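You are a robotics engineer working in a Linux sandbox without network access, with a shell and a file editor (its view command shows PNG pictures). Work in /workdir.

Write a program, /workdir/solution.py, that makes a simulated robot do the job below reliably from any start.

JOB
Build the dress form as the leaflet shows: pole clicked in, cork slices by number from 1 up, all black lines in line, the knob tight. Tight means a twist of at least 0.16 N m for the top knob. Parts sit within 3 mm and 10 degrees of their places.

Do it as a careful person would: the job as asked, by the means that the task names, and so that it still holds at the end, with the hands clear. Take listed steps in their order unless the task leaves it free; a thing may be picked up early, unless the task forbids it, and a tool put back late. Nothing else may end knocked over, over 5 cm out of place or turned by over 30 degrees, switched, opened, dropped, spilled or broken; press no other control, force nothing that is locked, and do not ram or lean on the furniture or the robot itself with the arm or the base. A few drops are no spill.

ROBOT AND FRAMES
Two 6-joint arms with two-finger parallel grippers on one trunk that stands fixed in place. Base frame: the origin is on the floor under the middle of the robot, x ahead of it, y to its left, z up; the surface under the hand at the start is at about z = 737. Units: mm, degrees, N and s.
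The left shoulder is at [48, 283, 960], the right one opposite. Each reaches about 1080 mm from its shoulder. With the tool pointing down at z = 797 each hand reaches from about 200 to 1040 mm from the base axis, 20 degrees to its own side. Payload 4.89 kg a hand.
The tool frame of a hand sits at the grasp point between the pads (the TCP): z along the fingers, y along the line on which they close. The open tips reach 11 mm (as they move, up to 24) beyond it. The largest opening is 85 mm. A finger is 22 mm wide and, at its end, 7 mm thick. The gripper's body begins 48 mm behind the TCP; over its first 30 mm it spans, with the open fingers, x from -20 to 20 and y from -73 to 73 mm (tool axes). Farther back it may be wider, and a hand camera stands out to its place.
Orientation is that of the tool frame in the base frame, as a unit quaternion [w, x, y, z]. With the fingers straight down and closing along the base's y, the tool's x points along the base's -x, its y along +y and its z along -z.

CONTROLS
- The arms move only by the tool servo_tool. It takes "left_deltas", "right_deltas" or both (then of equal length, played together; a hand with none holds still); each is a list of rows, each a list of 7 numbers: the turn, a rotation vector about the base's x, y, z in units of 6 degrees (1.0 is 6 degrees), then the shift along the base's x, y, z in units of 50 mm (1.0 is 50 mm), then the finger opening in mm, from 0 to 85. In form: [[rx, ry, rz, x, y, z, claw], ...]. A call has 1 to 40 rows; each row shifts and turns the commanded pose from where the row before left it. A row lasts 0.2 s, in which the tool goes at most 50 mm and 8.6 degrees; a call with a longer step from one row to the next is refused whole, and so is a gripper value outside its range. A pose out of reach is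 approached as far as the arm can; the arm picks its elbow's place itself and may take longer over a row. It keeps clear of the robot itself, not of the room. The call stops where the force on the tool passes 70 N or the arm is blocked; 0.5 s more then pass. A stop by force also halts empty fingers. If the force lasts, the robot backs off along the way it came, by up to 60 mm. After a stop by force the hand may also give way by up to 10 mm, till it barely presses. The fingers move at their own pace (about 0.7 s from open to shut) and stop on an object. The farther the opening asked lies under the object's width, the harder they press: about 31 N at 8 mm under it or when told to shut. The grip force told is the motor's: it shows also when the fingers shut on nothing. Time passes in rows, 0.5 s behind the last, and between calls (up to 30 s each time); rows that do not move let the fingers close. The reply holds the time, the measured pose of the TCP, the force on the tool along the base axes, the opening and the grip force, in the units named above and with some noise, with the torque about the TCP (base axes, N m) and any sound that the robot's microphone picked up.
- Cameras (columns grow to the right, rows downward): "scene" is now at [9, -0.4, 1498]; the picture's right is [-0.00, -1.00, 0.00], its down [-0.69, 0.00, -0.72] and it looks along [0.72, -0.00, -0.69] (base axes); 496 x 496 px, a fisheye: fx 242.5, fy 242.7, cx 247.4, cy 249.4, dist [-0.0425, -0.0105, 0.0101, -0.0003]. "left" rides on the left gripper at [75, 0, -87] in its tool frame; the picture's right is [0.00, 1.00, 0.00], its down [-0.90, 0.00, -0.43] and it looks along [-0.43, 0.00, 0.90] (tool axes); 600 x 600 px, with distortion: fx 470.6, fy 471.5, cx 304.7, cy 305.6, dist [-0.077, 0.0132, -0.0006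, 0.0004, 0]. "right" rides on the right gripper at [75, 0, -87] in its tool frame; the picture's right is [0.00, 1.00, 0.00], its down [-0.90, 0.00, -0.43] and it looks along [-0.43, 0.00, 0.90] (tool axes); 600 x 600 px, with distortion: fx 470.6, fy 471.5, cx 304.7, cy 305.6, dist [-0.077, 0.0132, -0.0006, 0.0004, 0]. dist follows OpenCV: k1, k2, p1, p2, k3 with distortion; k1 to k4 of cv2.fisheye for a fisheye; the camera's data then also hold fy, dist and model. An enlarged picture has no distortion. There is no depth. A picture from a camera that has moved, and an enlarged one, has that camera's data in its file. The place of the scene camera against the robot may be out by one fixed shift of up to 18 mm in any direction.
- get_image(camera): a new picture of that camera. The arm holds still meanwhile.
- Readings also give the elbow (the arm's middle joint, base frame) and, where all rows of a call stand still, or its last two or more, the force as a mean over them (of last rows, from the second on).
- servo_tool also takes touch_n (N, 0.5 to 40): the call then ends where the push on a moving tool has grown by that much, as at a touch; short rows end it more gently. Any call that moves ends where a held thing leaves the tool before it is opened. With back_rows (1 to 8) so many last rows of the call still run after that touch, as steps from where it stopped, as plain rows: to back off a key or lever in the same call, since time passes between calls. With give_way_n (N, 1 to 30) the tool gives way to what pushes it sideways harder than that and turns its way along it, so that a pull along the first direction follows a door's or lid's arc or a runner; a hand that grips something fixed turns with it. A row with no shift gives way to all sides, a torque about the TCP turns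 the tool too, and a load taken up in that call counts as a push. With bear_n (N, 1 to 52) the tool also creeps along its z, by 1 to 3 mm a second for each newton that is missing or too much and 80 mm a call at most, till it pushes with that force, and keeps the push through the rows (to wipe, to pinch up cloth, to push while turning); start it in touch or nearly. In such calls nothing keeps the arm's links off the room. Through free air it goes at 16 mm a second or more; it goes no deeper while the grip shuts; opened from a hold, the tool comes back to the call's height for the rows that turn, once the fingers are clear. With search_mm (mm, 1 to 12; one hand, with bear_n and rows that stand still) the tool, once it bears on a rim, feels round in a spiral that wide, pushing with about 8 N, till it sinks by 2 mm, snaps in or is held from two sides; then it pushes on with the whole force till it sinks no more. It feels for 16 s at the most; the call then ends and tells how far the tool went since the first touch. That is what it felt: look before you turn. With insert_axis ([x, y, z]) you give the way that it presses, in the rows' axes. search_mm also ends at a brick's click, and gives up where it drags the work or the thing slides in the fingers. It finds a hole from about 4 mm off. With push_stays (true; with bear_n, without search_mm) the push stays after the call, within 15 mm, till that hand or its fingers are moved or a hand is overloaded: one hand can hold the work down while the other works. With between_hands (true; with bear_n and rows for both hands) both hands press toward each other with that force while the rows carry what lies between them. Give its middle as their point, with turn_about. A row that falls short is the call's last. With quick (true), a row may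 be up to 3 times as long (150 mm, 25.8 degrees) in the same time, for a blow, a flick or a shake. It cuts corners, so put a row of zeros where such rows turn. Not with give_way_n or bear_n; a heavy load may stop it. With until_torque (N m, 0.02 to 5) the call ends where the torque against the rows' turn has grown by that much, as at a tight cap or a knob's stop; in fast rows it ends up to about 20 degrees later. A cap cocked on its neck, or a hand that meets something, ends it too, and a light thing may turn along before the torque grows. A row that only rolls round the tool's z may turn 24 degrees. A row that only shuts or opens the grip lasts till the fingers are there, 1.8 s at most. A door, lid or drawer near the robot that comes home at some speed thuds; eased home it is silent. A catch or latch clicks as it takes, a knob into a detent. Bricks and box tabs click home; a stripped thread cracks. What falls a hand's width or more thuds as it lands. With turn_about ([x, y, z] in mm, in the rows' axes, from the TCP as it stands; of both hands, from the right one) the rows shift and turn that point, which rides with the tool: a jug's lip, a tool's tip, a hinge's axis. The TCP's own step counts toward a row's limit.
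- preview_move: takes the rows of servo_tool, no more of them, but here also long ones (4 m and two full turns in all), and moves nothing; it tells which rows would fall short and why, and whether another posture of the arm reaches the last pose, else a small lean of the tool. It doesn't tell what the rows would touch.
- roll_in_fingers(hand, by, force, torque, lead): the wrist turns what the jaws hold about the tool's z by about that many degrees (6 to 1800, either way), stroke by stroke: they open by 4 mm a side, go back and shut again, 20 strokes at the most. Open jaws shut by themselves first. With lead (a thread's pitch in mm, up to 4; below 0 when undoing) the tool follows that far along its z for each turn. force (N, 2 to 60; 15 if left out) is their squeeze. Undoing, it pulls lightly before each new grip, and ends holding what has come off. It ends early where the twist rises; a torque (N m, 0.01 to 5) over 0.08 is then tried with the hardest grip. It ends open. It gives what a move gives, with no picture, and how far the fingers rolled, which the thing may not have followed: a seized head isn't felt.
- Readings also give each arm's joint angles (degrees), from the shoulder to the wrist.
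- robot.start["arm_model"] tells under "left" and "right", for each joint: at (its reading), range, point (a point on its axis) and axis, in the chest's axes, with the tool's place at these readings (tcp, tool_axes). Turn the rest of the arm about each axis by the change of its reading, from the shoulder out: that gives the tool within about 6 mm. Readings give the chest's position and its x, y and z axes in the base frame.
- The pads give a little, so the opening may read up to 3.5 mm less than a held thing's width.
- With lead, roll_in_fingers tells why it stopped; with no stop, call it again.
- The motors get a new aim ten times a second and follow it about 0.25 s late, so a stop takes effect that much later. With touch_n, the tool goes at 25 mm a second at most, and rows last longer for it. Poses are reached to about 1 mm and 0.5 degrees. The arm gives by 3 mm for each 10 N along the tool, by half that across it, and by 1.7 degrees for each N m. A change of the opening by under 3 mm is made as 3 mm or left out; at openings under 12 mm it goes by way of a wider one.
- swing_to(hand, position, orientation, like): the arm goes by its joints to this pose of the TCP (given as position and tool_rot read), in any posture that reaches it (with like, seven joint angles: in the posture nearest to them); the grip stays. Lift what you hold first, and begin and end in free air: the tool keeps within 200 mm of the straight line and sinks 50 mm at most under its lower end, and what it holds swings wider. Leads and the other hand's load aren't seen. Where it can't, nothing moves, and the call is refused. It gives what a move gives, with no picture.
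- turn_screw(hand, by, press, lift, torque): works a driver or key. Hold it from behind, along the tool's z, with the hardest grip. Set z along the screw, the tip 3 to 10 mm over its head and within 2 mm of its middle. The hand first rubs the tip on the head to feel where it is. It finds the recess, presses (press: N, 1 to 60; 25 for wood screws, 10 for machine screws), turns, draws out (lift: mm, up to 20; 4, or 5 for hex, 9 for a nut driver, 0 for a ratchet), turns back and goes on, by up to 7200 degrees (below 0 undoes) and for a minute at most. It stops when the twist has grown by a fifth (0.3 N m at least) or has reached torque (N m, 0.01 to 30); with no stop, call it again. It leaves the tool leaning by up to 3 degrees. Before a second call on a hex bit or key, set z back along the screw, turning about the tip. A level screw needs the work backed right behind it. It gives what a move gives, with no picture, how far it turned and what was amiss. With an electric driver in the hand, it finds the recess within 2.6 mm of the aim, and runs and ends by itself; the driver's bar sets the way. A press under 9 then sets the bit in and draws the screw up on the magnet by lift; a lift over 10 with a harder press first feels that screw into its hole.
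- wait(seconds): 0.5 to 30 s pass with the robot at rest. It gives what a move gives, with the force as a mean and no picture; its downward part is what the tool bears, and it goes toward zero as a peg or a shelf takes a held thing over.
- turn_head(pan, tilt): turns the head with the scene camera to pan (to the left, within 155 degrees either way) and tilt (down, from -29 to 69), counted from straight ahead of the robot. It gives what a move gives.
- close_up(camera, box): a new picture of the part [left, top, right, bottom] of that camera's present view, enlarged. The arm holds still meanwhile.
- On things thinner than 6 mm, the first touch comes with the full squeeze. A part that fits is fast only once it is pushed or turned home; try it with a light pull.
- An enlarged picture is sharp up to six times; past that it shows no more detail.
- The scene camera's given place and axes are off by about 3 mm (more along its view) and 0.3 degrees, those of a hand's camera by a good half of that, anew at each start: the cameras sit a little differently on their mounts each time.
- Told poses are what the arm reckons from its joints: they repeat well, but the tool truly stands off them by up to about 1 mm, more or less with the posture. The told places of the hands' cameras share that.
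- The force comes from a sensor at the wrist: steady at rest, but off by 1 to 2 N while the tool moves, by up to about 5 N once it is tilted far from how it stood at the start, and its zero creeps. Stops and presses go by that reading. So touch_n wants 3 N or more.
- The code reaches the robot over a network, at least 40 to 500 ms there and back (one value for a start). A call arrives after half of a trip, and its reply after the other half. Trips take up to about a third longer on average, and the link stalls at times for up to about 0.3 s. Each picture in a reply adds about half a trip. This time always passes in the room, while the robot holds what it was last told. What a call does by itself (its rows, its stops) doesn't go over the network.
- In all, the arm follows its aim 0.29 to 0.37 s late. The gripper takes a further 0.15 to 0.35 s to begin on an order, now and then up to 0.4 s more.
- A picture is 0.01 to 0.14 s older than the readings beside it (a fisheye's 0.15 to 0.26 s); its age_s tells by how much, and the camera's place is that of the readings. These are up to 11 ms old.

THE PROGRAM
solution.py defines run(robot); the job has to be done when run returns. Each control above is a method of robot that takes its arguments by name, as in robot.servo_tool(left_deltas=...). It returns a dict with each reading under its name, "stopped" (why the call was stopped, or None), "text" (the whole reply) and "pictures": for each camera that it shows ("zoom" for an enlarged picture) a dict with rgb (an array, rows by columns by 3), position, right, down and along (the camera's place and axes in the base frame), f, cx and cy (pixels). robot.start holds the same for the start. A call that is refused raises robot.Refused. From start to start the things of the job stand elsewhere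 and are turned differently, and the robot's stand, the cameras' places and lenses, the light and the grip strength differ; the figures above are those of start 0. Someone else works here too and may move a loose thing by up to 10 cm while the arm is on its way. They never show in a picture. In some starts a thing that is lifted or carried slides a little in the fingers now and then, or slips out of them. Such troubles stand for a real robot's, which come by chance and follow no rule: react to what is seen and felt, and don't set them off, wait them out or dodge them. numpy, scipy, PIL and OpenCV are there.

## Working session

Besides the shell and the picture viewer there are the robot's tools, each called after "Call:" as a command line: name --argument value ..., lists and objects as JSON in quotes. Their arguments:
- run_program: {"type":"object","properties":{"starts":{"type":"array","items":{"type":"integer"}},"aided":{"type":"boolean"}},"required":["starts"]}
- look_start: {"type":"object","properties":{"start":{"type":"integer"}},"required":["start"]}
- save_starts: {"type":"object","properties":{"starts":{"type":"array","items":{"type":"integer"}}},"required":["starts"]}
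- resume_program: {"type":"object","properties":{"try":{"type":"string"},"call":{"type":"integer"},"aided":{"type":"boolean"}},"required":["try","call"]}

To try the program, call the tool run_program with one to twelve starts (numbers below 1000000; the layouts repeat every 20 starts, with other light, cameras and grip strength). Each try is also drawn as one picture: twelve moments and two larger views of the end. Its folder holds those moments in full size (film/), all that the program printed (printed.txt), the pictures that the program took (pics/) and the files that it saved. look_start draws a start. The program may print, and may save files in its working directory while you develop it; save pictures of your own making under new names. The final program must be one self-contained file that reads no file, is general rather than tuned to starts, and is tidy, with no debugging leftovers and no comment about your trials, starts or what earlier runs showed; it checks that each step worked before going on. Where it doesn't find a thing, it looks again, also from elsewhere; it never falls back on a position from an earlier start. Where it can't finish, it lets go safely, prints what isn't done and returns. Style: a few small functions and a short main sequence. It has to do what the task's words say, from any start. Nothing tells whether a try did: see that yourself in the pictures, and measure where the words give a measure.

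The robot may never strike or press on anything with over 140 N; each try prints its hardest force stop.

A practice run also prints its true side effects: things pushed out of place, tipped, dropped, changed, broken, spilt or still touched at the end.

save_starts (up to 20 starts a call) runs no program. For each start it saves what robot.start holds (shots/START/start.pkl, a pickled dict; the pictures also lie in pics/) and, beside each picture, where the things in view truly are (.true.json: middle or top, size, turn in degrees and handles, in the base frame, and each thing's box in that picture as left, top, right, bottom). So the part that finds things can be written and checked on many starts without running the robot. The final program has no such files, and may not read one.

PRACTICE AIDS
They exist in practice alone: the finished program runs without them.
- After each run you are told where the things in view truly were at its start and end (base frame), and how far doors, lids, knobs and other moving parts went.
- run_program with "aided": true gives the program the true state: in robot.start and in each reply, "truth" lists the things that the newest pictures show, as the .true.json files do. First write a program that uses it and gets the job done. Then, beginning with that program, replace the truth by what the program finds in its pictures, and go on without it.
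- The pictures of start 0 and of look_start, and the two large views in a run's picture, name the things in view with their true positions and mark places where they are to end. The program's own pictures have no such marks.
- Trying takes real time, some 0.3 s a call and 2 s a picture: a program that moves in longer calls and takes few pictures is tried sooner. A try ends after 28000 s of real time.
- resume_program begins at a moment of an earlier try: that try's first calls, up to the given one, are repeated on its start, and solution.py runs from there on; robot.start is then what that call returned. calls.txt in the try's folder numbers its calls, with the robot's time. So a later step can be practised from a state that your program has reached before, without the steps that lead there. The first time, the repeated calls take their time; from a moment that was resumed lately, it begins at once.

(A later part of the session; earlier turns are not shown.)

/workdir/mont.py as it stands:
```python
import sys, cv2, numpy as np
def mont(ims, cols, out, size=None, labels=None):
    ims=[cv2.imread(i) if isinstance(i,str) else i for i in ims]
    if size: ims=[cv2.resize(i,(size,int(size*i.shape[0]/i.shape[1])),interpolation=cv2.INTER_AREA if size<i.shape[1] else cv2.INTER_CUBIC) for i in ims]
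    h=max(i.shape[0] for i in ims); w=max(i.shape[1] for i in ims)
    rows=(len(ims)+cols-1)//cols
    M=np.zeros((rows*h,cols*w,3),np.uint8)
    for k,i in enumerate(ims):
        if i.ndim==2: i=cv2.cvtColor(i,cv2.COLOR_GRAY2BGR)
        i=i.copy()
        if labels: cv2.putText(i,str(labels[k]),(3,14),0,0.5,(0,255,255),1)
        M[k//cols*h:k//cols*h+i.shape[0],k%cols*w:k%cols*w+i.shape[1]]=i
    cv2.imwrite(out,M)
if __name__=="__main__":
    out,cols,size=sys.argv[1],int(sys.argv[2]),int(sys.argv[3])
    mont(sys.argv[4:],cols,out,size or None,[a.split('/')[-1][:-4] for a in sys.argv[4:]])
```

View /workdir/pics/m.png

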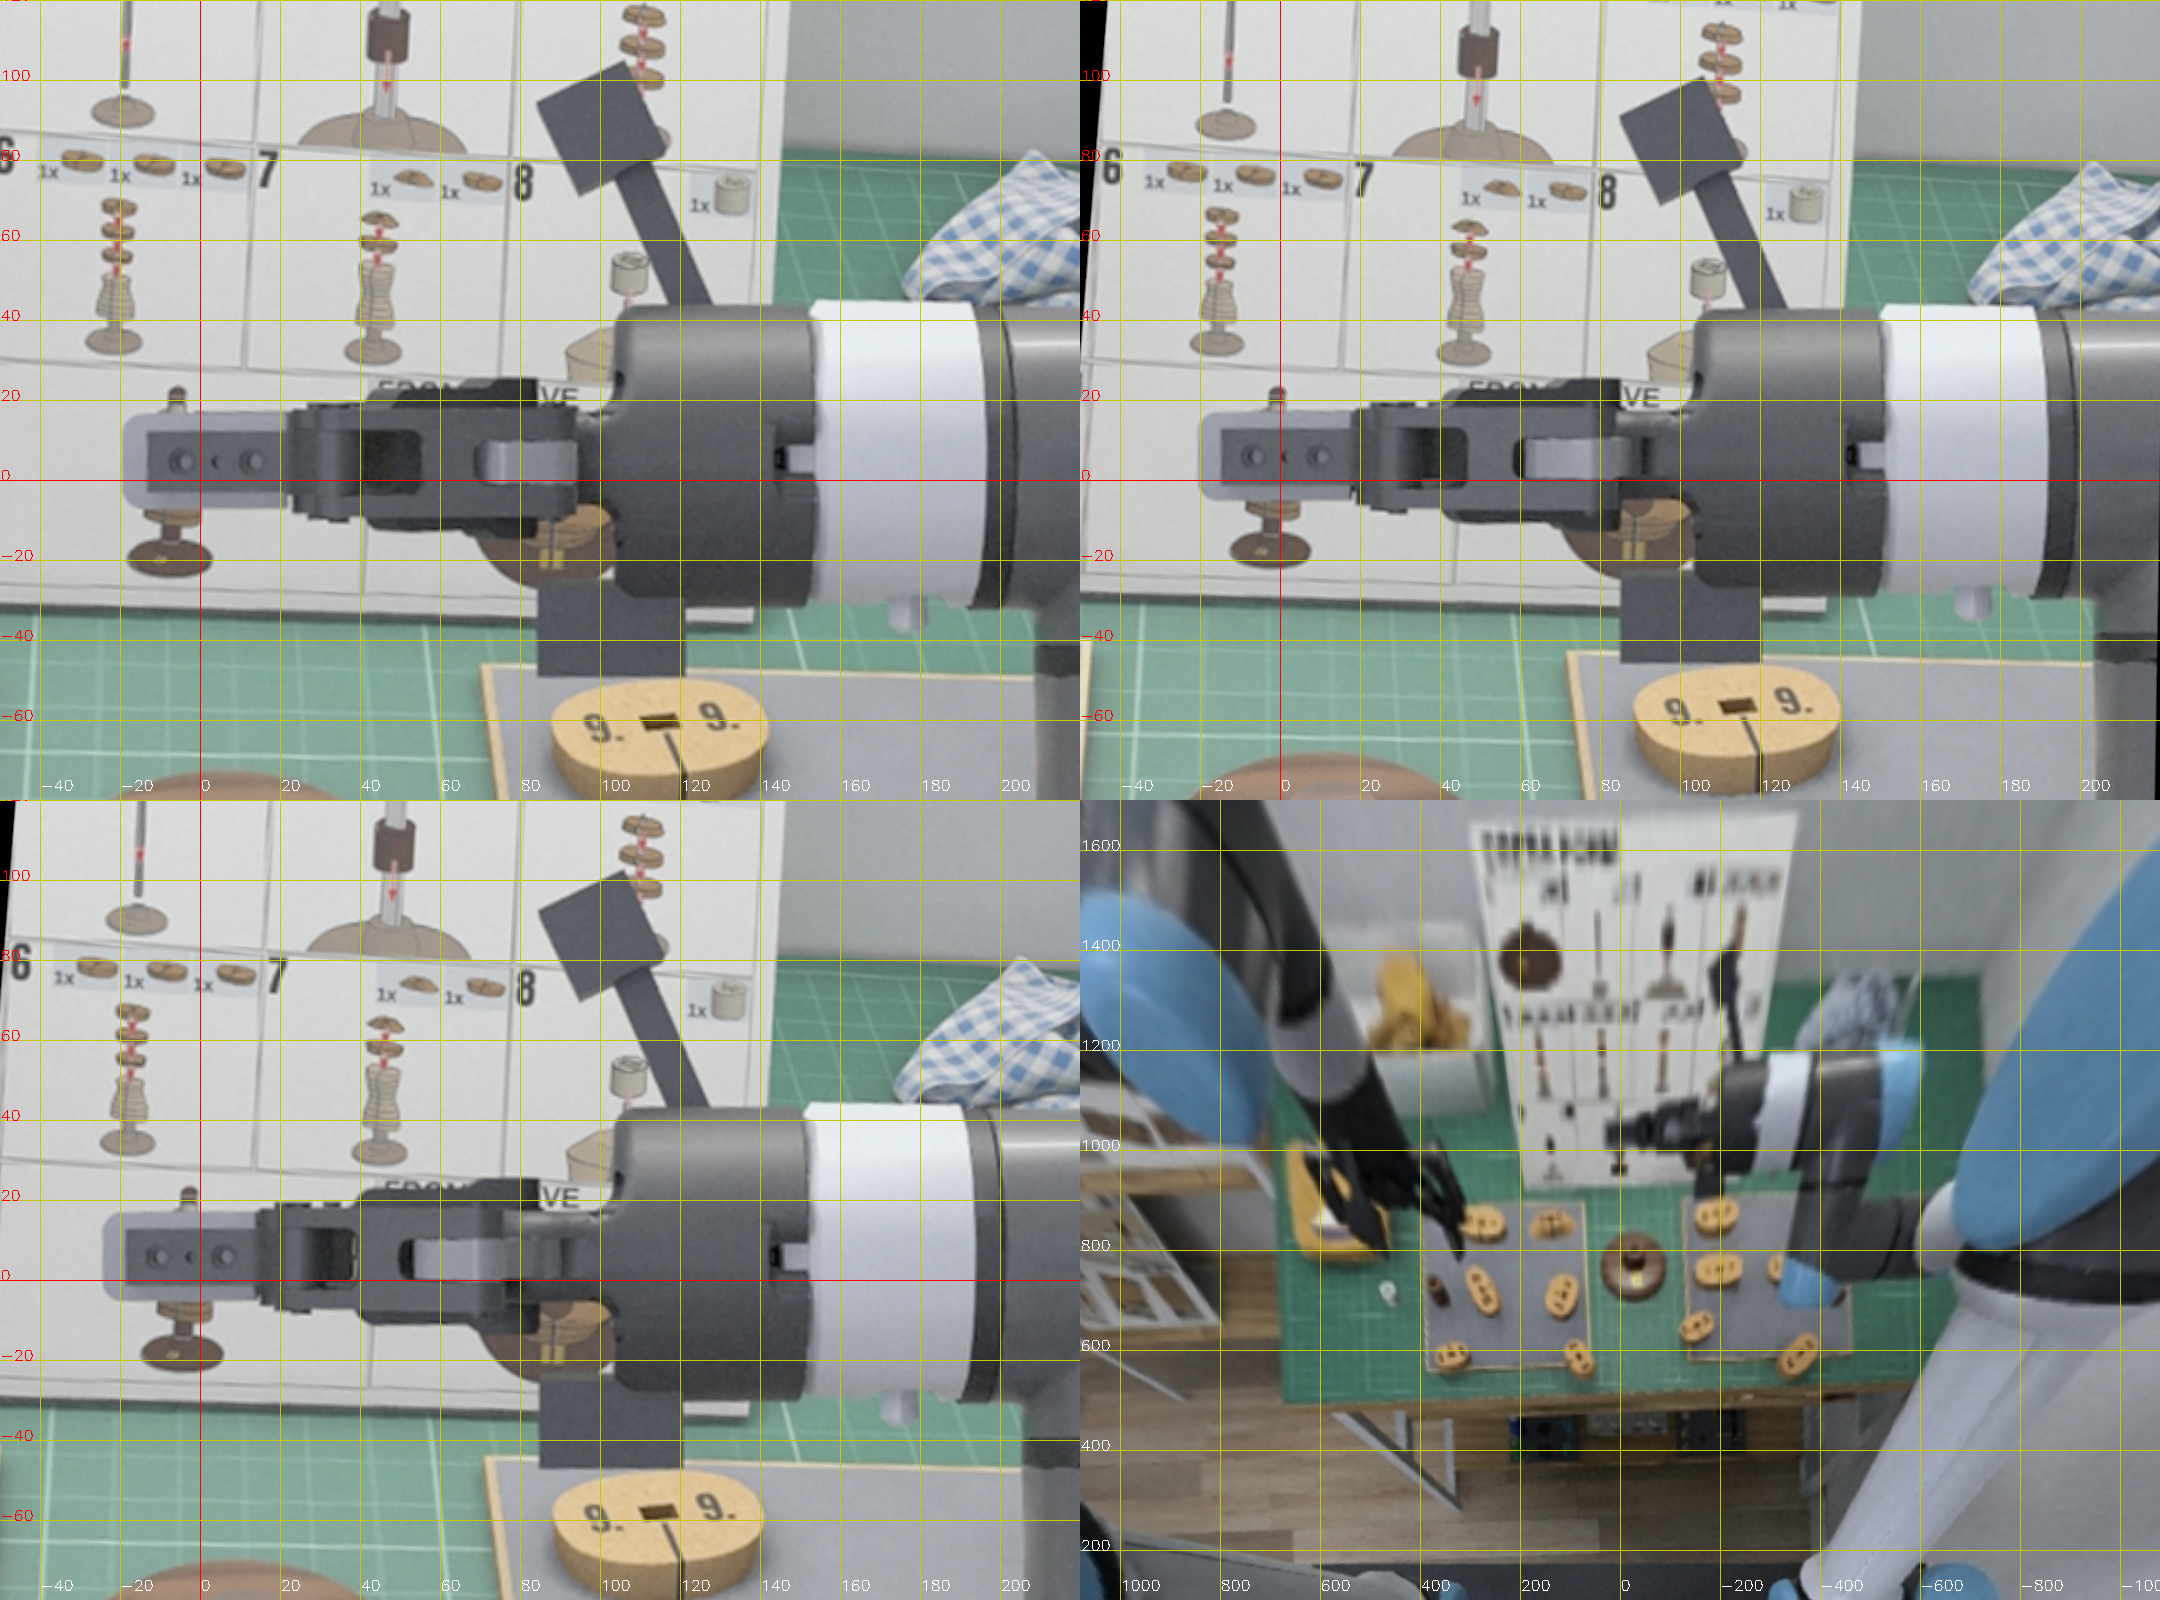

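```bash
cd /workdir; cat > dev/base1.py <<'EOF'
import time
import numpy as np, cv2
from scipy.spatial.transform import Rotation as Rot
Z=np.array([0,0,1.])
FLIP=Rot.from_euler("x",180,degrees=True)
def rz(a): return Rot.from_euler("z",a,degrees=True)
def rot(pose): return rz(pose[3])*Rot.from_rotvec([pose[5],-pose[4],0],degrees=True)*FLIP
def P(p,az,tilt=0,lean=0): return np.array([*p,az%360,tilt,lean],float)
def up(pose,h): return pose+[0,0,h,0,0,0]
def ext(w): return np.sqrt(57.15**2-(w/2-5)**2)-32.2
KNOWN=("clock","_position","_tool_rot","_ft_force","_wrist_torque","_grip_width","_grip_force","_joint angles","_elbow","chest ","head pan","joints allow")
def extra(r): return " | ".join(l for l in r["text"].split("\n") if not any(k in l.split(":")[0] for k in KNOWN))
class Hand:
    def __init__(s, robot, name):
        s.robot,s.name,s.r=robot,name,robot.start
        s.claw=85 if s.r[name+"_grip_force"]<3 else max(0,s.w-9)
        M=s.R*FLIP; q=M.as_quat(); az=np.degrees(2*np.arctan2(q[2],q[3])); v=(rz(-az)*M).as_rotvec(degrees=True)
        s.pose=P(s.p,az,-v[1],v[0])
    @property
    def p(s): return np.array(s.r[s.name+"_position"])
    @property
    def w(s): return s.r[s.name+"_grip_width"]
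    @property
    def F(s): return np.array(s.r[s.name+"_ft_force"])
    @property
    def R(s): return Rot.from_quat(s.r[s.name+"_tool_rot"],scalar_first=True)
    def log(s,tag,t):
        print(s.name[0],tag,"t",s.r["clock"],"p",s.p,"err",(s.p-s.pose[:3]).round(1),(s.R*rot(s.pose).inv()).as_rotvec(degrees=True).round(1),"F",s.F,"T",s.r[s.name+"_wrist_torque"],"w",s.w,s.r[s.name+"_grip_force"],extra(s.r),"real %.1f"%(time.time()-t))
    def move(s,pose=None,claw=None,step=45,still=0,tag="",**kw):
        if claw is not None: s.claw=float(claw)
        rows=[]
        if pose is not None:
            a=s.pose.copy(); a[:3]=s.p; d=pose-a
            n=int(max(1,np.ceil(np.linalg.norm(d[:3])/step),np.ceil(np.linalg.norm(d[3:])/7.5)))
            R0=s.R
            for i in range(1,n+1):
                R1=rot(a+d*i/n); rows.append([*map(float,(R1*R0.inv()).as_rotvec(degrees=True)/6),*map(float,d[:3]/n/50),s.claw]); R0=R1
            s.pose=pose.copy()
        else: still=max(still,1)
        rows+=[[0]*6+[s.claw]]*still
        t=time.time()
        for i in range(0,len(rows),40):
            s.r=s.robot.servo_tool(**{s.name+"_deltas":rows[i:i+40]},**kw)
            if s.r["stopped"]: break
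        s.log(tag,t)
        if s.r["stopped"] or kw: s.pose[:3]=s.p
        return s.r
def zoom(robot,cam,k,c=(300,300)):
    return robot.close_up(camera=cam,box=[int(c[0]-300/k),int(c[1]-300/k),int(c[0]+300/k),int(c[1]+300/k)])
SIZES=[(92,58),(90,58),(86,56),(76,50),(65,44),(68,46),(75,53),(79,57),(84,57),(93,52),(93,42)]
def things(r):
    T={}
    for t in r.get("truth",[]):
        n=t["name"].split()[-1]
        if n=="slice": n=SIZES.index(tuple(int(v) for v in t["size"][:2]))+1
        T[{"piece":"neck"}.get(n,n)]=(np.array(t["centre"]),t["yaw"],t["tilt"])
    return T
EOF
cat dev/base1.py - > solution.py <<'EOF'
def run(robot):
    T=things(robot.start)
    L,R=Hand(robot,"left"),Hand(robot,"right")
    c,yaw,_=T["pole"]; f,fy,_=T["foot"]
    tilt=-45
    hold=np.array([0,0,6.])
    def at(p,yaw):
        q=P(p,yaw+270,tilt); q[:3]-=rot(q).apply(hold); return q
    g=at(c+[0,0,-134+100],yaw)
    back=rz(yaw+270).apply([1,0,0])
    R.move(g+[*(back*110+Z*60),0,0,0],50); zoom(robot,"right",1)
    R.move(g+[*back*60,0,0,0]); zoom(robot,"right",1)
    R.move(g,step=15)
    r=R.move(claw=0,still=1);print(things(r).get("pole"))
    r=R.move(up(g,60),step=10);print(things(r).get("pole"))
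    r=zoom(robot,"right",1);print(things(r).get("pole"))
    h=at(f+[0,0,20+100],fy)
    R.move(up(h,30)); r=zoom(robot,"right",1);T=things(r);print(T.get("pole"),T.get("foot"))
    R.move(up(h,4)); r=zoom(robot,"right",3,(300,100));T=things(r);print(T.get("pole"),T.get("foot"))
    R.move(up(h,-35),step=2,touch_n=4); r=zoom(robot,"right",1);T=things(r);print(T.get("pole"),T.get("foot"))
    z=R.R.apply(Z); d=-(.15*Z+.15*z*(z@Z))
    for i in range(10):
        r=R.r=robot.servo_tool(right_deltas=[[0,0,0,*map(float,d*5/50),0]]+[[0]*7]*2); R.log("push",time.time()); print(things(r).get("pole"))
    r=zoom(robot,"right",1);T=things(r);print(T.get("pole"),T.get("foot"))
    R.r=robot.servo_tool(right_deltas=[[0,0,0,*map(float,-d*40/50),0]]+[[0]*7]*2); R.log("ease",time.time())
    R.move(claw=50)
    r=zoom(robot,"right",1);T=things(r);print(T.get("pole"),T.get("foot"))
EOF
```

```text
(no output)
```

Call:
run_program --starts '[0]' --aided true

```text
start 0: the program ran to its end; ended at 37 s after 28 calls; force stops 0; side effects: none; picture: runs/005_start0/film.png
truly, at the start (base frame, mm): form foot middle [753.0, -29.0, 757.0], turned -82.0 degrees; wooden collar middle [685.0, 342.0, 765.0], turned -61.0 degrees; cork slice middle [732.0, -191.0, 755.0], turned -82.0 degrees; cork slice middle [823.0, 260.0, 755.0], turned -96.0 degrees; cork slice middle [569.0, -346.0, 754.0], turned 132.0 degrees; cork slice middle [564.0, 75.0, 755.0], turned -148.0 degrees; cork slice middle [568.0, 318.0, 755.0], turned 106.0 degrees; cork slice middle [621.0, -149.0, 755.0], turned -62.0 degrees; cork slice middle [731.0, -323.0, 755.0], turned -96.0 degrees; cork slice middle [682.0, 109.0, 755.0], turned 162.0 degrees; cork slice middle [832.0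, -188.0, 755.0], turned -78.0 degrees; cork slice middle [692.0, 258.0, 755.0], turned 25.0 degrees; cork slice middle [825.0, 129.0, 755.0], turned -82.0 degrees; neck piece middle [695.0, 442.0, 748.0], turned -31.0 degrees; flat pole middle [847.0, -377.0, 881.0], turned -88.0 degrees; top knob middle [683.0, -419.0, 759.0], turned -88.0 degrees
truly, at the end (base frame, mm): form foot middle [753.0, -29.0, 757.0], turned -82.0 degrees; wooden collar middle [685.0, 342.0, 765.0], turned -61.0 degrees; cork slice middle [823.0, 260.0, 755.0], turned -96.0 degrees; cork slice middle [569.0, -346.0, 754.0], turned 132.0 degrees; cork slice middle [564.0, 75.0, 755.0], turned -148.0 degrees; cork slice middle [568.0, 318.0, 755.0], turned 106.0 degrees; cork slice middle [621.0, -149.0, 755.0], turned -62.0 degrees; cork slice middle [682.0, 109.0, 755.0], turned 162.0 degrees; cork slice middle [832.0, -188.0, 755.0], turned -78.0 degrees; cork slice middle [692.0, 258.0, 755.0], turned 25.0 degrees; cork slice middle [825.0, 129.0, 755.0], turned -82.0 degrees; neck piece middle [695.0, 442.0, 748.0], turned -31.0 degrees; flat pole middle [871.0, -13.0, 828.0], turned -80.0 degrees; dress form leaflet middle [1016.0, -23.0, 870.0], turned -88.0 degrees; slice board middle [714.0, 220.0, 742.0], turned -88.0 degrees; pole board middle [733.0, -289.0, 757.0], turned -88.0 degrees
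-0.15, -0.02, -0.24] w 14.1 30.9 left_mean force: [0.02, -0.3, -0.11] | right_mean force: [-1.24, 1.29, 5.29] real 0.0
(array([753., -29., 911.]), -82.0, 2)
r push t 23.5 p [749.3 -30.2 881.5] err [ 0.4 -0.1  0. ] [-0.3  0.1  0.1] F [-1.9  1.1  7.3] T [-0.14, 0.1, -0.21] w 14.1 30.7 left_mean force: [0.0, -0.26, -0.09] | right_mean force: [-1.89, 1.14, 7.28] real 0.0
(array([754., -29., 911.]), -82.0, 2)
r push t 25.0 p [749.4 -29.8 881.5] err [0.5 0.3 0. ] [-0.6  0.1  0.2] F [-2.1 -0.4  9.5] T [-0.26, 0.15, -0.18] w 14.1 30.7 left_mean force: [0.02, -0.25, -0.11] | right_mean force: [-2.06, -0.23, 9.31] real 0.0
(array([754., -29., 911.]), -82.0, 2)
r push t 26.5 p [749.4 -30.  881.5] err [0.5 0.1 0. ] [-0.3 -0.1  0.2] F [-2.1  0.3 11.1] T [-0.19, 0.16, -0.19] w 14.1 30.7 left_mean force: [0.0, -0.27, -0.09] | right_mean force: [-2.14, 0.25, 11.1] real 0.0
(array([754., -29., 911.]), -82.0, 2)
r push t 28.0 p [750.4 -29.5 881.5] err [1.5 0.6 0. ] [-0.4 -0.1  0.2] F [-2.4 -0.7 12.7] T [-0.17, 0.11, -0.15] w 14.1 30.9 left_mean force: [0.02, -0.25, -0.08] | right_mean force: [-2.42, -0.71, 12.73] real 0.0
(array([755., -28., 911.]), -82.0, 2)
r push t 29.5 p [750.5 -29.9 881.4] err [ 1.6  0.2 -0.1] [-0.2 -0.2  0.1] F [-1.9  0.  14.7] T [-0.12, 0.17, -0.15] w 14.1 30.7 left_mean force: [0.0, -0.25, -0.08] | right_mean force: [-2.24, -0.03, 14.54] real 0.0
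(array([755., -29., 911.]), -81.0, 2)
r push t 31.0 p [751.6 -29.4 881. ] err [ 2.7  0.7 -0.5] [-0.3 -0.3  0. ] F [-1.9 -0.8 16.7] T [-0.18, 0.1, -0.15] w 14.1 30.6 left_mean force: [0.04, -0.26, -0.06] | right_mean force: [-2.03, -0.72, 16.66] real 0.0
(array([757., -28., 911.]), -81.0, 3)
r push t 32.5 p [751.9 -29.6 880.9] err [ 3.   0.5 -0.6] [-0.2 -0.3  0.1] F [-1.5 -0.2 18.5] T [-0.13, 0.09, -0.16] w 14.1 30.4 left_mean force: [0.03, -0.26, -0.04] | right_mean force: [-1.65, -0.24, 18.45] real 0.0
(array([758., -28., 911.]), -81.0, 3)
(array([758., -28., 911.]), -81.0, 3) (array([753., -29., 757.]), -82.0, 0)
r ease t 34.4 p [750.2 -29.4 881. ] err [ 1.3  0.7 -0.5] [-0.2 -0.7  0.1] F [1.6 1.7 2.9] T [-0.08, -0.39, -0.23] w 14.1 31.0 left_mean force: [0.07, -0.23, -0.02] | right_mean force: [1.54, 1.67, 3.58] real 0.0
r  t 36.9 p [750.2 -29.4 881. ] err [ 1.3  0.7 -0.5] [-0.2 -0.7  0.1] F [-0.5  1.8 -1.3] T [-0.11, -0.19, -0.23] w 49.6 0.1 left_mean force: [0.07, -0.24, -0.06] | right_mean force: [-0.57, 1.79, -1.36] real 1.4
(array([871., -13., 828.]), -80.0, 69) (array([753., -29., 757.]), -82.0, 0)
```

```bash
cd /workdir; d=$(ls -d runs/* | tail -1); cat $d/printed.txt | cut -c1-400; python3 mont.py pics/m.png 4 360 $(ls $d/pics/*.png | grep -v 000_)
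```

```text
r  t 2.2 p [ 733.  -381.   911.3] err [ 0.2 -0.   0.1] [-0.2  0.2  0.2] F [-0.5  1.5 -1.5] T [-0.11, -0.2, -0.19] w 50.4 0.0  real 1.0
r  t 3.9 p [ 782.5 -378.9  851.4] err [-0.3  0.3  0.2] [-0.2 -0.1 -0.3] F [ 0.3  2.  -1.9] T [-0.16, -0.17, -0.24] w 50.4 0.1  real 0.6
r  t 6.2 p [ 843.3 -376.7  851.5] err [0.5 0.4 0.3] [ 0.4 -0.2  0.1] F [ 0.1  1.5 -2.1] T [-0.11, -0.2, -0.2] w 50.4 0.0  real 0.9
r  t 8.1 p [ 843.1 -376.8  851.4] err [0.3 0.3 0.2] [ 0.3 -0.2  0.2] F [-0.1  1.4 -1.8] T [-0.19, -0.2, -0.23] w 14.1 30.5 left_mean force: [0.2, -0.06, -0.05] | right_mean force: [-0.21, 1.3, -1.93] real 1.6
(array([ 847., -376.,  881.]), -88.0, 1)
r  t 10.2 p [ 843.  -377.9  911.6] err [ 0.2 -0.8  0.4] [-0.2 -0.1  0.2] F [ 0.2  2.  -2.7] T [-0.16, -0.16, -0.26] w 14.1 30.4  real 1.7
(array([ 847., -377.,  941.]), -88.0, 2)
(array([ 847., -377.,  941.]), -88.0, 2)
r  t 13.4 p [748.1 -29.  910.9] err [-0.7  0.6 -0.3] [ 0.2  0.2 -0.1] F [-0.6  1.8 -2.7] T [-0.1, -0.25, -0.25] w 14.1 31.0  real 1.9
(array([752., -28., 940.]), -82.0, 2) (array([753., -29., 757.]), -82.0, 0)
r  t 14.9 p [749.1 -30.1 885.7] err [ 0.3 -0.5  0.5] [ 0.1  0.1 -0.2] F [-0.4  1.5 -2.5] T [-0.09, -0.18, -0.19] w 14.1 30.7  real 0.8
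(array([753., -29., 915.]), -82.0, 2) (array([753., -29., 757.]), -82.0, 0)
r  t 17.1 p [748.9 -30.1 881.5] err [ 0.1 -0.5 35.3] [-0.4 -0.2  0.2] F [ 0.4  2.  -1.3] T [-0.12, -0.21, -0.23] w 14.1 30.6 stopped in row 5 (right hand): the force on the tool changed by as much as was asked; the commanded pose now lies on the row's line, as far along as the tool got real 1.2
(array([753., -29., 911.]), -82.0, 2) (array([753., -29., 757.]), -82.0, 0)
r push t 19.0 p [748.9 -30.2 881.5] err [ 0.  -0.1  0. ] [-0.3 -0.3  0.2] F [0.2 2.  0.8] T [-0.15, -0.19, -0.26] w 14.1 30.5 left_mean force: [0.01, -0.28, -0.12] | right_mean force: [0.07, 1.8, 0.64] real 0.0
(array([753., -29., 911.]), -82.0, 2)
r push t 20.5 p [748.8 -30.2 881.5] err [-0.1 -0.1  0. ] [-0.3 -0.3  0.2] F [0.2 1.7 3. ] T [-0.15, -0.12, -0.23] w 14.1 30.7 left_mean force: [0.01, -0.29, -0.1] | right_mean force: [0.0, 1.72, 2.57] real 0.0
(array([753., -29., 911.]), -82.0, 1)
r push t 22.0 p [749.2 -30.2 881.5] err [ 0.3 -0.1  0. ] [-0.3 -0.1  0.2] F [-1.4  1.6  5.1] T [-0.15, -0.02, -0.24] w 14.1 30.9 left_mean force: [0.02, -0.3, -0.11] | right_mean force: [-1.24, 1.29, 5.29] real 0.0
(array([753., -29., 911.]), -82.0, 2)
r push t 23.5 p [749.3 -30.2 881.5] err [ 0.4 -0.1  0. ] [-0.3  0.1  0.1] F [-1.9  1.1  7.3] T [-0.14, 0.1, -0.21] w 14.1 30.7 left_mean force: [0.0, -0.26, -0.09] | right_mean force: [-1.89, 1.14, 7.28] real 0.0
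(array([754., -29., 911.]), -82.0, 2)
r push t 25.0 p [749.4 -29.8 881.5] err [0.5 0.3 0. ] [-0.6  0.1  0.2] F [-2.1 -0.4  9.5] T [-0.26, 0.15, -0.18] w 14.1 30.7 left_mean force: [0.02, -0.25, -0.11] | right_mean force: [-2.06, -0.23, 9.31] real 0.0
(array([754., -29., 911.]), -82.0, 2)
r push t 26.5 p [749.4 -30.  881.5] err [0.5 0.1 0. ] [-0.3 -0.1  0.2] F [-2.1  0.3 11.1] T [-0.19, 0.16, -0.19] w 14.1 30.7 left_mean force: [0.0, -0.27, -0.09] | right_mean force: [-2.14, 0.25, 11.1] real 0.0
(array([754., -29., 911.]), -82.0, 2)
r push t 28.0 p [750.4 -29.5 881.5] err [1.5 0.6 0. ] [-0.4 -0.1  0.2] F [-2.4 -0.7 12.7] T [-0.17, 0.11, -0.15] w 14.1 30.9 left_mean force: [0.02, -0.25, -0.08] | right_mean force: [-2.42, -0.71, 12.73] real 0.0
(array([755., -28., 911.]), -82.0, 2)
r push t 29.5 p [750.5 -29.9 881.4] err [ 1.6  0.2 -0.1] [-0.2 -0.2  0.1] F [-1.9  0.  14.7] T [-0.12, 0.17, -0.15] w 14.1 30.7 left_mean force: [0.0, -0.25, -0.08] | right_mean force: [-2.24, -0.03, 14.54] real 0.0
(array([755., -29., 911.]), -81.0, 2)
r push t 31.0 p [751.6 -29.4 881. ] err [ 2.7  0.7 -0.5] [-0.3 -0.3  0. ] F [-1.9 -0.8 16.7] T [-0.18, 0.1, -0.15] w 14.1 30.6 left_mean force: [0.04, -0.26, -0.06] | right_mean force: [-2.03, -0.72, 16.66] real 0.0
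(array([757., -28., 911.]), -81.0, 3)
r push t 32.5 p [751.9 -29.6 880.9] err [ 3.   0.5 -0.6] [-0.2 -0.3  0.1] F [-1.5 -0.2 18.5] T [-0.13, 0.09, -0.16] w 14.1 30.4 left_mean force: [0.03, -0.26, -0.04] | right_mean force: [-1.65, -0.24, 18.45] real 0.0
(array([758., -28., 911.]), -81.0, 3)
(array([758., -28., 911.]), -81.0, 3) (array([753., -29., 757.]), -82.0, 0)
r ease t 34.4 p [750.2 -29.4 881. ] err [ 1.3  0.7 -0.5] [-0.2 -0.7  0.1] F [1.6 1.7 2.9] T [-0.08, -0.39, -0.23] w 14.1 31.0 left_mean force: [0.07, -0.23, -0.02] | right_mean force: [1.54, 1.67, 3.58] real 0.0
r  t 36.9 p [750.2 -29.4 881. ] err [ 1.3  0.7 -0.5] [-0.2 -0.7  0.1] F [-0.5  1.8 -1.3] T [-0.11, -0.19, -0.23] w 49.6 0.1 left_mean force: [0.07, -0.24, -0.06] | right_mean force: [-0.57, 1.79, -1.36] real 1.4
(array([871., -13., 828.]), -80.0, 69) (array([753., -29., 757.]), -82.0, 0)
```

View /workdir/pics/m.png

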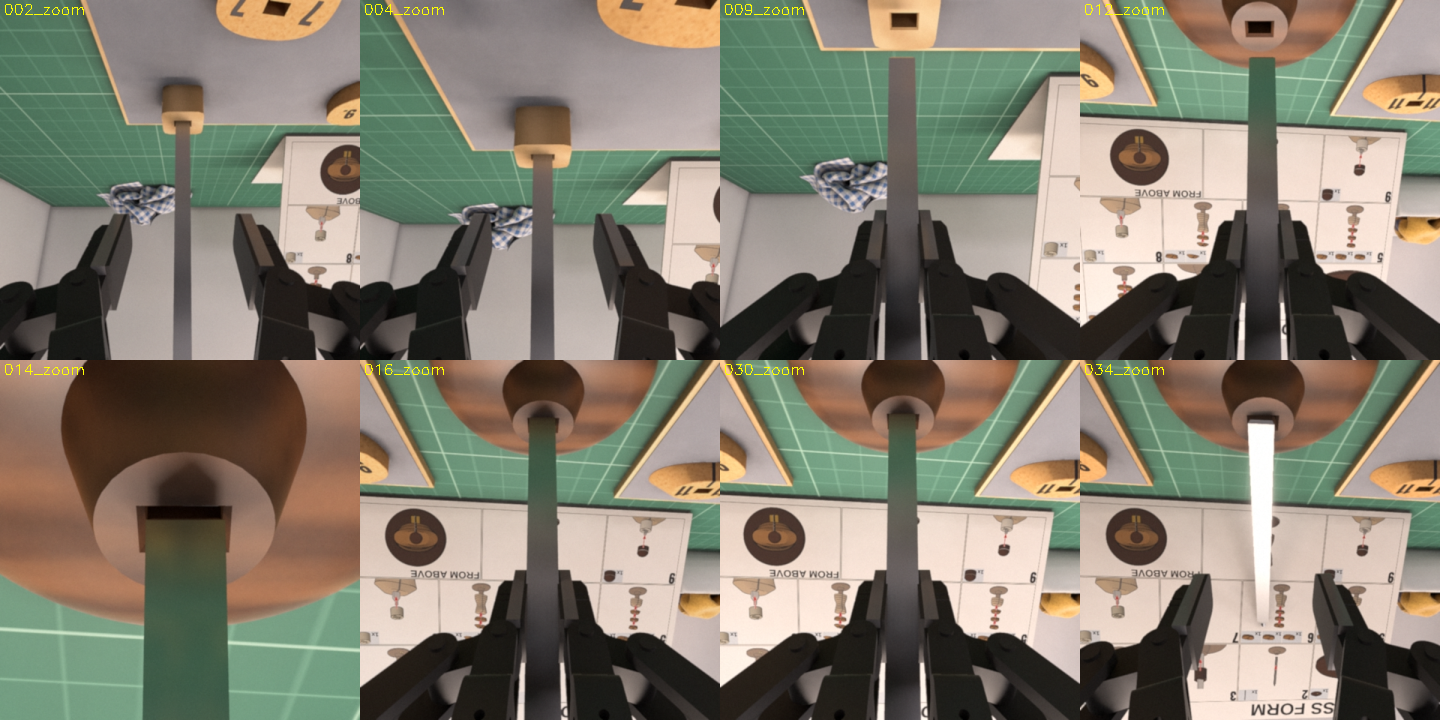

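```bash
cd /workdir; sed -i 's/"joints allow")/"joints allow","mean force")/' dev/base1.py; cat >> dev/base1.py <<'EOF'
import builtins
def print(*a):
    with open("log.txt","a") as f: builtins.print(*a,file=f)
def tr(r,*n):
    T=things(r); print("    ",*[f"{k}:{T[k][0]} {T[k][1]} tilt{T[k][2]}" for k in n if k in T]); return T
EOF
cat dev/base1.py - > solution.py <<'EOF'
def run(robot):
    T=things(robot.start)
    L,R=Hand(robot,"left"),Hand(robot,"right")
    c,yaw,_=T["pole"]; f,fy,_=T["foot"]
    hold=np.array([0,0,6.])
    def at(p,yaw,tilt):
        q=P(p,yaw+270,tilt); q[:3]-=rot(q).apply(hold); return q
    g=at(c+[0,0,-134+100],yaw,-45)
    back=rz(yaw+270).apply([1,0,0])
    R.move(g+[*(back*110+Z*60),0,0,0],50)
    R.move(g+[*back*60,0,0,0])
    R.move(g,step=15)
    tr(R.move(claw=0,still=1),"pole")
    tr(R.move(up(g,60),step=10),"pole")
    h=at(f+[0.7,0,20+100],fy,-46.6)
    tr(R.move(up(h,30)),"pole")
    tr(R.move(up(h,4)),"pole")
    T=tr(R.move(up(h,-35),step=2,touch_n=4),"pole","foot")
    if T["pole"][0][2]>905:
        tr(R.move(still=2,bear_n=10,search_mm=4,insert_axis=[0,0,-1]),"pole","foot")
    z=R.R.apply(Z); d=-(.15*Z+.15*z*(z@Z))
    for i in range(14):
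        r=R.r=robot.servo_tool(right_deltas=[[0,0,0,0,0,-1.5/50,0]]+[[0]*7]*2); R.log("push",time.time()); tr(r,"pole","foot")
        if "click" in r["text"]: break
    print({k:v for k,v in r.items() if k not in ("truth","text")})
    R.move(claw=50)
    tr(zoom(robot,"right",1),"pole","foot")
    R.move(R.pose+[*(back*110+Z*60),0,0,0],50)
    tr(robot.get_image(camera="scene"),"pole","foot")
EOF
```

```text
(no output)
```

Call:
run_program --starts '[0]' --aided true

```text
start 0: the program ran to its end; ended at 43 s after 26 calls; force stops 0; side effects: none; picture: runs/006_start0/film.png
truly, at the start (base frame, mm): form foot middle [753.0, -29.0, 757.0], turned -82.0 degrees; wooden collar middle [685.0, 342.0, 765.0], turned -61.0 degrees; cork slice middle [732.0, -191.0, 755.0], turned -82.0 degrees; cork slice middle [823.0, 260.0, 755.0], turned -96.0 degrees; cork slice middle [569.0, -346.0, 754.0], turned 132.0 degrees; cork slice middle [564.0, 75.0, 755.0], turned -148.0 degrees; cork slice middle [568.0, 318.0, 755.0], turned 106.0 degrees; cork slice middle [621.0, -149.0, 755.0], turned -62.0 degrees; cork slice middle [731.0, -323.0, 755.0], turned -96.0 degrees; cork slice middle [682.0, 109.0, 755.0], turned 162.0 degrees; cork slice middle [832.0, -188.0, 755.0], turned -78.0 degrees; cork slice middle [692.0, 258.0, 755.0], turned 25.0 degrees; cork slice middle [825.0, 129.0, 755.0], turned -82.0 degrees; neck piece middle [695.0, 442.0, 748.0], turned -31.0 degrees; flat pole middle [847.0, -377.0, 881.0], turned -88.0 degrees; top knob middle [683.0, -419.0, 759.0], turned -88.0 degrees
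truly, at the end (base frame, mm): form foot middle [753.0, -29.0, 757.0], turned -83.0 degrees; wooden collar middle [685.0, 342.0, 765.0], turned -61.0 degrees; cork slice middle [732.0, -191.0, 755.0], turned -82.0 degrees; cork slice middle [823.0, 260.0, 755.0], turned -96.0 degrees; cork slice middle [569.0, -346.0, 754.0], turned 132.0 degrees; cork slice middle [564.0, 75.0, 755.0], turned -148.0 degrees; cork slice middle [568.0, 318.0, 755.0], turned 106.0 degrees; cork slice middle [682.0, 109.0, 755.0], turned 162.0 degrees; cork slice middle [832.0, -188.0, 755.0], turned -78.0 degrees; cork slice middle [692.0, 258.0, 755.0], turned 25.0 degrees; cork slice middle [825.0, 129.0, 755.0], turned -82.0 degrees; neck piece middle [695.0, 442.0, 748.0], turned -31.0 degrees; flat pole middle [753.0, -29.0, 889.0], turned -82.0 degrees; slice board middle [714.0, 220.0, 742.0], turned -88.0 degrees; pole board middle [733.0, -289.0, 757.0], turned -88.0 degrees; dress form leaflet middle [1013.0, -24.0, 870.0], turned -88.0 degrees
```

```bash
cd /workdir; d=$(ls -d runs/* | tail -1); ls $d; tail -n +6 $d/log.txt | cut -c1-1200; tail -3 $d/calls.txt
```

```text
calls.txt
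film
film.png
log.txt
pics
printed.txt
solution.py
r  t 9.7 p [ 843.4 -376.1  911.4] err [0.6 1.  0.2] [-0.1  0.2  0.1] F [ 0.2  1.6 -2.7] T [-0.12, -0.16, -0.22] w 14.1 30.8  real 2.1
     pole:[ 848. -376.  942.] -88.0 tilt2
r  t 12.3 p [749.2 -29.7 911. ] err [-0.2 -0.1 -0.1] [ 0.3  0.1 -0. ] F [-0.5  1.1 -2.7] T [-0.03, -0.24, -0.17] w 14.1 31.0  real 2.1
     pole:[753. -29. 941.] -82.0 tilt0
r  t 13.4 p [749.4 -29.9 885.4] err [ 0.  -0.3  0.3] [-0.2 -0.3 -0.1] F [-0.5  1.7 -2.3] T [-0.1, -0.2, -0.22] w 14.1 30.8  real 1.0
     pole:[753. -29. 916.] -82.0 tilt0
r  t 17.3 p [749.6 -29.6 859.9] err [ 0.2  0.  13.8] [-0.2  0.2 -0.1] F [ 0.5  1.9 -0.9] T [-0.12, -0.2, -0.23] w 14.1 30.4 stopped in row 16 (right hand): the force on the tool changed by as much as was asked; the commanded pose now lies on the row's line, as far along as the tool got real 3.1
     pole:[753. -29. 890.] -82.0 tilt0 foot:[753. -29. 757.] -82.0 tilt0
r push t 18.8 p [749.5 -29.6 859.9] err [-0.1  0.   0. ] [-0.2  0.1 -0.1] F [0.2 1.9 0.8] T [-0.12, -0.21, -0.24] w 14.1 30.6  real 0.0
     pole:[753. -29. 890.] -82.0 tilt0 foot:[753. -29. 757.] -82.0 tilt0
r push t 20.3 p [749.3 -29.6 859.9] err [-0.3  0.   0. ] [-0.2 -0.1 -0.1] F [0.1 1.7 4.6] T [-0.15, -0.17, -0.24] w 14.1 30.8  real 0.0
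     pole:[753. -29. 890.] -82.0 tilt0 foot:[753. -29. 757.] -82.0 tilt0
r push t 21.8 p [749.2 -29.6 859.8] err [-0.4  0.  -0.1] [-0.2 -0.2 -0.1] F [-0.1  1.6  6.3] T [-0.15, -0.22, -0.23] w 14.1 31.0  real 0.0
     pole:[752. -29. 890.] -82.0 tilt0 foot:[753. -29. 757.] -82.0 tilt0
r push t 23.3 p [749.1 -29.6 859.8] err [-0.5  0.  -0.1] [-0.1 -0.2 -0.1] F [ 0.2  1.5 10. ] T [-0.16, -0.17, -0.24] w 14.1 30.8  real 0.0
     pole:[752. -29. 890.] -82.0 tilt0 foot:[753. -29. 757.] -82.0 tilt0
r push t 24.8 p [748.9 -29.7 859.7] err [-0.7 -0.1 -0.2] [-0.  -0.3 -0. ] F [-0.1  1.6 11.9] T [-0.18, -0.21, -0.26] w 14.1 30.5  real 0.0
     pole:[752. -29. 890.] -82.0 tilt0 foot:[753. -29. 757.] -82.0 tilt0
r push t 26.3 p [748.7 -29.7 859.7] err [-0.9 -0.1 -0.2] [-0.1 -0.4 -0.1] F [-0.3  1.2 15.2] T [-0.19, -0.22, -0.25] w 14.1 30.5  real 0.0
     pole:[752. -29. 890.] -82.0 tilt1 foot:[753. -29. 757.] -82.0 tilt0
r push t 27.8 p [748.7 -29.7 859.6] err [-0.9 -0.1 -0.3] [-0.1 -0.6 -0.1] F [-0.4  1.  17. ] T [-0.18, -0.22, -0.24] w 14.1 30.7  real 0.0
     pole:[752. -29. 890.] -82.0 tilt1 foot:[753. -29. 757.] -82.0 tilt0
r push t 29.3 p [749.3 -30.2 858.5] err [-0.3 -0.6 -1.4] [ 0.  -0.5 -0.1] F [ 1.7 -0.1 18.5] T [-0.11, -0.15, -0.22] w 14.1 31.5 heard: snap real 0.0
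     pole:[753. -29. 889.] -82.0 tilt0 foot:[753. -29. 757.] -83.0 tilt0
r push t 30.8 p [749.3 -30.3 858.5] err [-0.3 -0.7 -1.4] [ 0.1 -0.5 -0.1] F [-0.3  0.6 20.5] T [-0.13, -0.13, -0.25] w 14.1 30.6  real 0.0
     pole:[753. -29. 889.] -82.0 tilt0 foot:[753. -29. 757.] -83.0 tilt0
r push t 32.3 p [749.3 -30.3 858.5] err [-0.3 -0.7 -1.4] [ 0.1 -0.5 -0.1] F [-0.4  0.9 22.6] T [-0.19, -0.07, -0.28] w 14.1 30.4  real 0.0
     pole:[753. -29. 889.] -82.0 tilt0 foot:[753. -29. 757.] -83.0 tilt0
r push t 33.9 p [749.2 -30.3 858.4] err [-0.4 -0.7 -1.5] [ 0.1 -0.7 -0.1] F [-1.   0.4 26. ] T [-0.17, -0.09, -0.24] w 14.1 30.9  real 0.0
     pole:[753. -29. 889.] -82.0 tilt0 foot:[753. -29. 757.] -83.0 tilt0
r push t 35.3 p [749.2 -30.3 858.3] err [-0.4 -0.7 -1.6] [ 0.1 -0.8 -0.1] F [-0.9  0.3 27.4] T [-0.17, -0.1, -0.26] w 14.1 30.7  real 0.0
     pole:[753. -29. 889.] -82.0 tilt0 foot:[753. -29. 757.] -83.0 tilt0
r push t 36.8 p [749.2 -30.3 858. ] err [-0.4 -0.7 -1.9] [ 0.2 -1.1 -0.1] F [-1.   0.1 30. ] T [-0.14, -0.28, -0.25] w 14.1 31.0  real 0.0
     pole:[753. -29. 889.] -82.0 tilt0 foot:[753. -29. 757.] -83.0 tilt0
r push t 38.3 p [749.4 -30.1 856.3] err [-0.2 -0.5 -3.6] [ 0.2 -1.2 -0.1] F [-1.5  0.4 30.5] T [-0.16, -0.33, -0.28] w 14.1 30.6  real 0.0
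     pole:[753. -29. 889.] -82.0 tilt0 foot:[753. -29. 757.] -83.0 tilt0
{'stopped': None, 'clock': 38.3, 'left_position': [503.0, 246.2, 1018.7], 'left_tool_rot': [0.0, 0.0, 1.0, 0.0], 'left_ft_force': [0.2, 0.0, -0.1], 'left_mean force': [0.29, -0.04, 0.04], 'left_wrist_torque': [0.02, 0.04, 0.0], 'left_grip_width': 85.1, 'left_grip_force': 0.0, 'left_joint angles': [5.1, -1.9, 0.0, 110.4, 108.5, 90.0, 5.1], 'left_elbow': [45.0, 413.9, 1384.9], 'right_position': [749.4, -30.1, 856.3], 'right_tool_rot': [0.404, -0.063, 0.912, 0.028], 'right_ft_force': [-1.5, 0.4, 30.5], 'right_mean force': [-1.34, 0.26, 30.49], 'right_wrist_torque': [-0.16, -0.33, -0.28], 'right_grip_width': 14.1, 'right_grip_force': 30.6, 'right_joint angles': [23.2, 46.0, 0.0, 96.1, 188.9, 101.3, 10.5], 'right_elbow': [337.9, -293.1, 1254.9], "right joints allow a turn about the tool's z of": [160.0, -180.0], 'chest position': [-0.7, 0.0, 960.0], 'chest axes': [[1.0, 0.0, 0.0008], [0.0, 1.0, 0.0], [-0.0008, 0.0, 1.0]], 'head pan, tilt': [-0.3, 44.0], 'pictures': {}}
r  t 40.9 p [749.3 -30.2 856.3] err [-0.3 -0.6 -3.6] [ 0.2 -1.2 -0.2] F [-0.2  2.2 -1.3] T [-0.15, -0.16, -0.27] w 49.6 0.0  real 1.5
     pole:[753. -29. 889.] -82.0 tilt0 foot:[753. -29. 757.] -83.0 tilt0
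r  t 42.7 p [639.8 -33.1 902. ] err [  0.1   0.3 -17.9] [-0.3  1.2  0.4] F [-0.4  2.  -2.2] T [-0.11, -0.25, -0.26] w 49.6 0.0  real 0.8
     pole:[753. -29. 889.] -82.0 tilt0 foot:[753. -29. 757.] -83.0 tilt0
24 41.1 s close_up
25 42.7 s servo_tool
26 43.0 s get_image
```

```bash
cd /workdir; cat dev/base1.py - > solution.py <<'EOF'
TH=52
def slanted(c,az,w,low):
    q=P(c+Z*low,az,TH); q[:3]-=rot(q).apply([-11,0,ext(w)]); q[:3]+=rz(az).apply([1.5,0,0]); return q
def run(robot):
    L,R=Hand(robot,"left"),Hand(robot,"right")
    park={L:P([480,330,1150],-90,20),R:P([480,-280,1150],90,20)}
    for h in (L,R): h.move(park[h])
    r=robot.get_image(camera="scene"); print(list(r))
    T=things(r)
    f,fy,_=T["foot"]; z0=f[2]-20; level=z0+40
    for n in ["collar",*range(1,12),"neck"]:
        c,yaw,tl=T[n]; h=L if c[1]>f[1] else R
        w,H={"collar":(32,36),"neck":(27,22)}.get(n) or (SIZES[n-1][1],16)
        az=fy if h is L else fy+180
        off=0 if h is L else 180
        if H!=16 and abs((yaw-fy+180)%360-180)>90: yaw+=180
        print("=====",n,c,yaw,tl)
        if abs((yaw-fy+180)%360-180)>25 or tl>2:
            spot=np.array([732,-191,747+H/2.]) if h is R else (np.array([682,130,755.]) if n in(10,) else np.array([615,200,747+H/2.]))
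            turn=(fy-yaw+180)%360-180
            a=min(((yaw+k)%360 for k in (0,180)),key=lambda a:abs(a+turn/2-180))
            g=P(c+Z*(ext(w)-H/2+3),a); h.move(up(g,150),w+18); h.move(g); h.move(claw=w-10,still=1)
            h.move(up(g,45)); q=g.copy(); q[:3]+=spot-c; q[3]+=turn
            h.move(up(q,45)); h.move(up(q,12)); h.move(up(q,-1),step=4,touch_n=3); h.move(claw=w+14); h.move(up(q,100))
            c,yaw,tl=tr(zoom(robot,h.name,1),n)[n]
        low=8 if H>30 else 2.5
        g=slanted(c-Z*H/2,yaw+off,w,low)
        h.move(up(g,100),w+20); tr(zoom(robot,h.name,2),n)
        h.move(up(g,15)); h.move(g,step=8); tr(h.move(claw=w-10,still=1),n); tr(zoom(robot,h.name,1),n)
        top=slanted(np.array([*f[:2],z0+286]),az,w,low)
        h.move(up(g,60)); h.move(up(top,20)-[*rz(az).apply([85,0,0]),0,0,0])
        T2=tr(zoom(robot,h.name,1),n,"pole")
        if "pole" not in T2: T2["pole"]=T["pole"]
        pole=T2["pole"][0]
        h.move(up(top,20))
        T2=tr(h.move(up(top,4)),n,"pole")
        top[:2]=h.p[:2]+(pole-T2[n][0])[:2]
        h.move(up(top,4))
        tr(h.move(up(top,-35),step=3,touch_n=3) if n!="neck" else h.r,n,"pole","foot"); zoom(robot,h.name,1)
        tr(h.move(up(top,level-z0-286-2),step=6,touch_n=4),n,"pole","foot")
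        print("   short by",h.p[2]-(top[2]+level-z0-286))
        h.move(claw=w+16); tr(h.move(up(h.pose,30)-[*rz(az).apply([110,0,0]),0,0,0]),n,"pole","foot")
        level+=H
        h.move(park[h])
    r=robot.close_up(camera="scene",box=[210,180,300,270]); tr(r,"foot","pole","collar",*range(1,12),"neck")
    R.move(claw=60)
EOF
```

```text
(no output)
```

Call:
resume_program --try "006_start0" --call 25 --aided true

```text
start 0: the program crashed; ended at 516 s after 289 calls; force stops 0; side effects: df neck is still touched; picture: runs/007_start0/film.png
truly, at the start (base frame, mm): form foot middle [753.0, -29.0, 757.0], turned -82.0 degrees; wooden collar middle [685.0, 342.0, 765.0], turned -61.0 degrees; cork slice middle [732.0, -191.0, 755.0], turned -82.0 degrees; cork slice middle [823.0, 260.0, 755.0], turned -96.0 degrees; cork slice middle [569.0, -346.0, 754.0], turned 132.0 degrees; cork slice middle [564.0, 75.0, 755.0], turned -148.0 degrees; cork slice middle [568.0, 318.0, 755.0], turned 106.0 degrees; cork slice middle [621.0, -149.0, 755.0], turned -62.0 degrees; cork slice middle [731.0, -323.0, 755.0], turned -96.0 degrees; cork slice middle [682.0, 109.0, 755.0], turned 162.0 degrees; cork slice middle [832.0, -188.0, 755.0], turned -78.0 degrees; cork slice middle [692.0, 258.0, 755.0], turned 25.0 degrees; cork slice middle [825.0, 129.0, 755.0], turned -82.0 degrees; neck piece middle [695.0, 442.0, 748.0], turned -31.0 degrees; flat pole middle [847.0, -377.0, 881.0], turned -88.0 degrees; top knob middle [683.0, -419.0, 759.0], turned -88.0 degrees
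truly, at the end (base frame, mm): form foot middle [753.0, -29.0, 757.0], turned -83.0 degrees; wooden collar middle [753.0, -29.0, 795.0], turned -82.0 degrees; cork slice middle [755.0, -29.0, 821.0], turned -85.0 degrees; cork slice middle [755.0, -29.0, 837.0], turned -82.0 degrees; cork slice middle [755.0, -29.0, 853.0], turned -81.0 degrees; cork slice middle [753.0, -29.0, 868.0], turned -83.0 degrees; cork slice middle [752.0, -29.0, 884.0], turned -83.0 degrees; cork slice middle [878.0, -15.0, 745.0], turned -144.0 degrees; cork slice middle [751.0, -29.0, 932.0], turned -86.0 degrees; cork slice middle [753.0, -30.0, 948.0], turned -82.0 degrees; neck piece middle [679.0, 173.0, 931.0], turned 82.0 degrees; flat pole middle [753.0, -29.0, 889.0], turned -82.0 degrees; slice board middle [714.0, 220.0, 742.0], turned -88.0 degrees; dress form leaflet middle [1013.0, -24.0, 870.0], turned -88.0 degrees; folded yellow t-shirt middle [872.0, 527.0, 768.0], turned -87.0 degrees
Traceback (most recent call last):
  File "solution.py", line 97, in run
    h.move(up(top,20))
    ~~~~~~^^^^^^^^^^^^
  File "solution.py", line 43, in move
    s.r=s.robot.servo_tool(**{s.name+"_deltas":rows[i:i+40]},**kw)
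        ~~~~~~~~~~~~~~~~~~^^^^^^^^^^^^^^^^^^^^^^^^^^^^^^^^^^^^^^^^
Refused: row 1 steps farther than a row can; nothing moved
```

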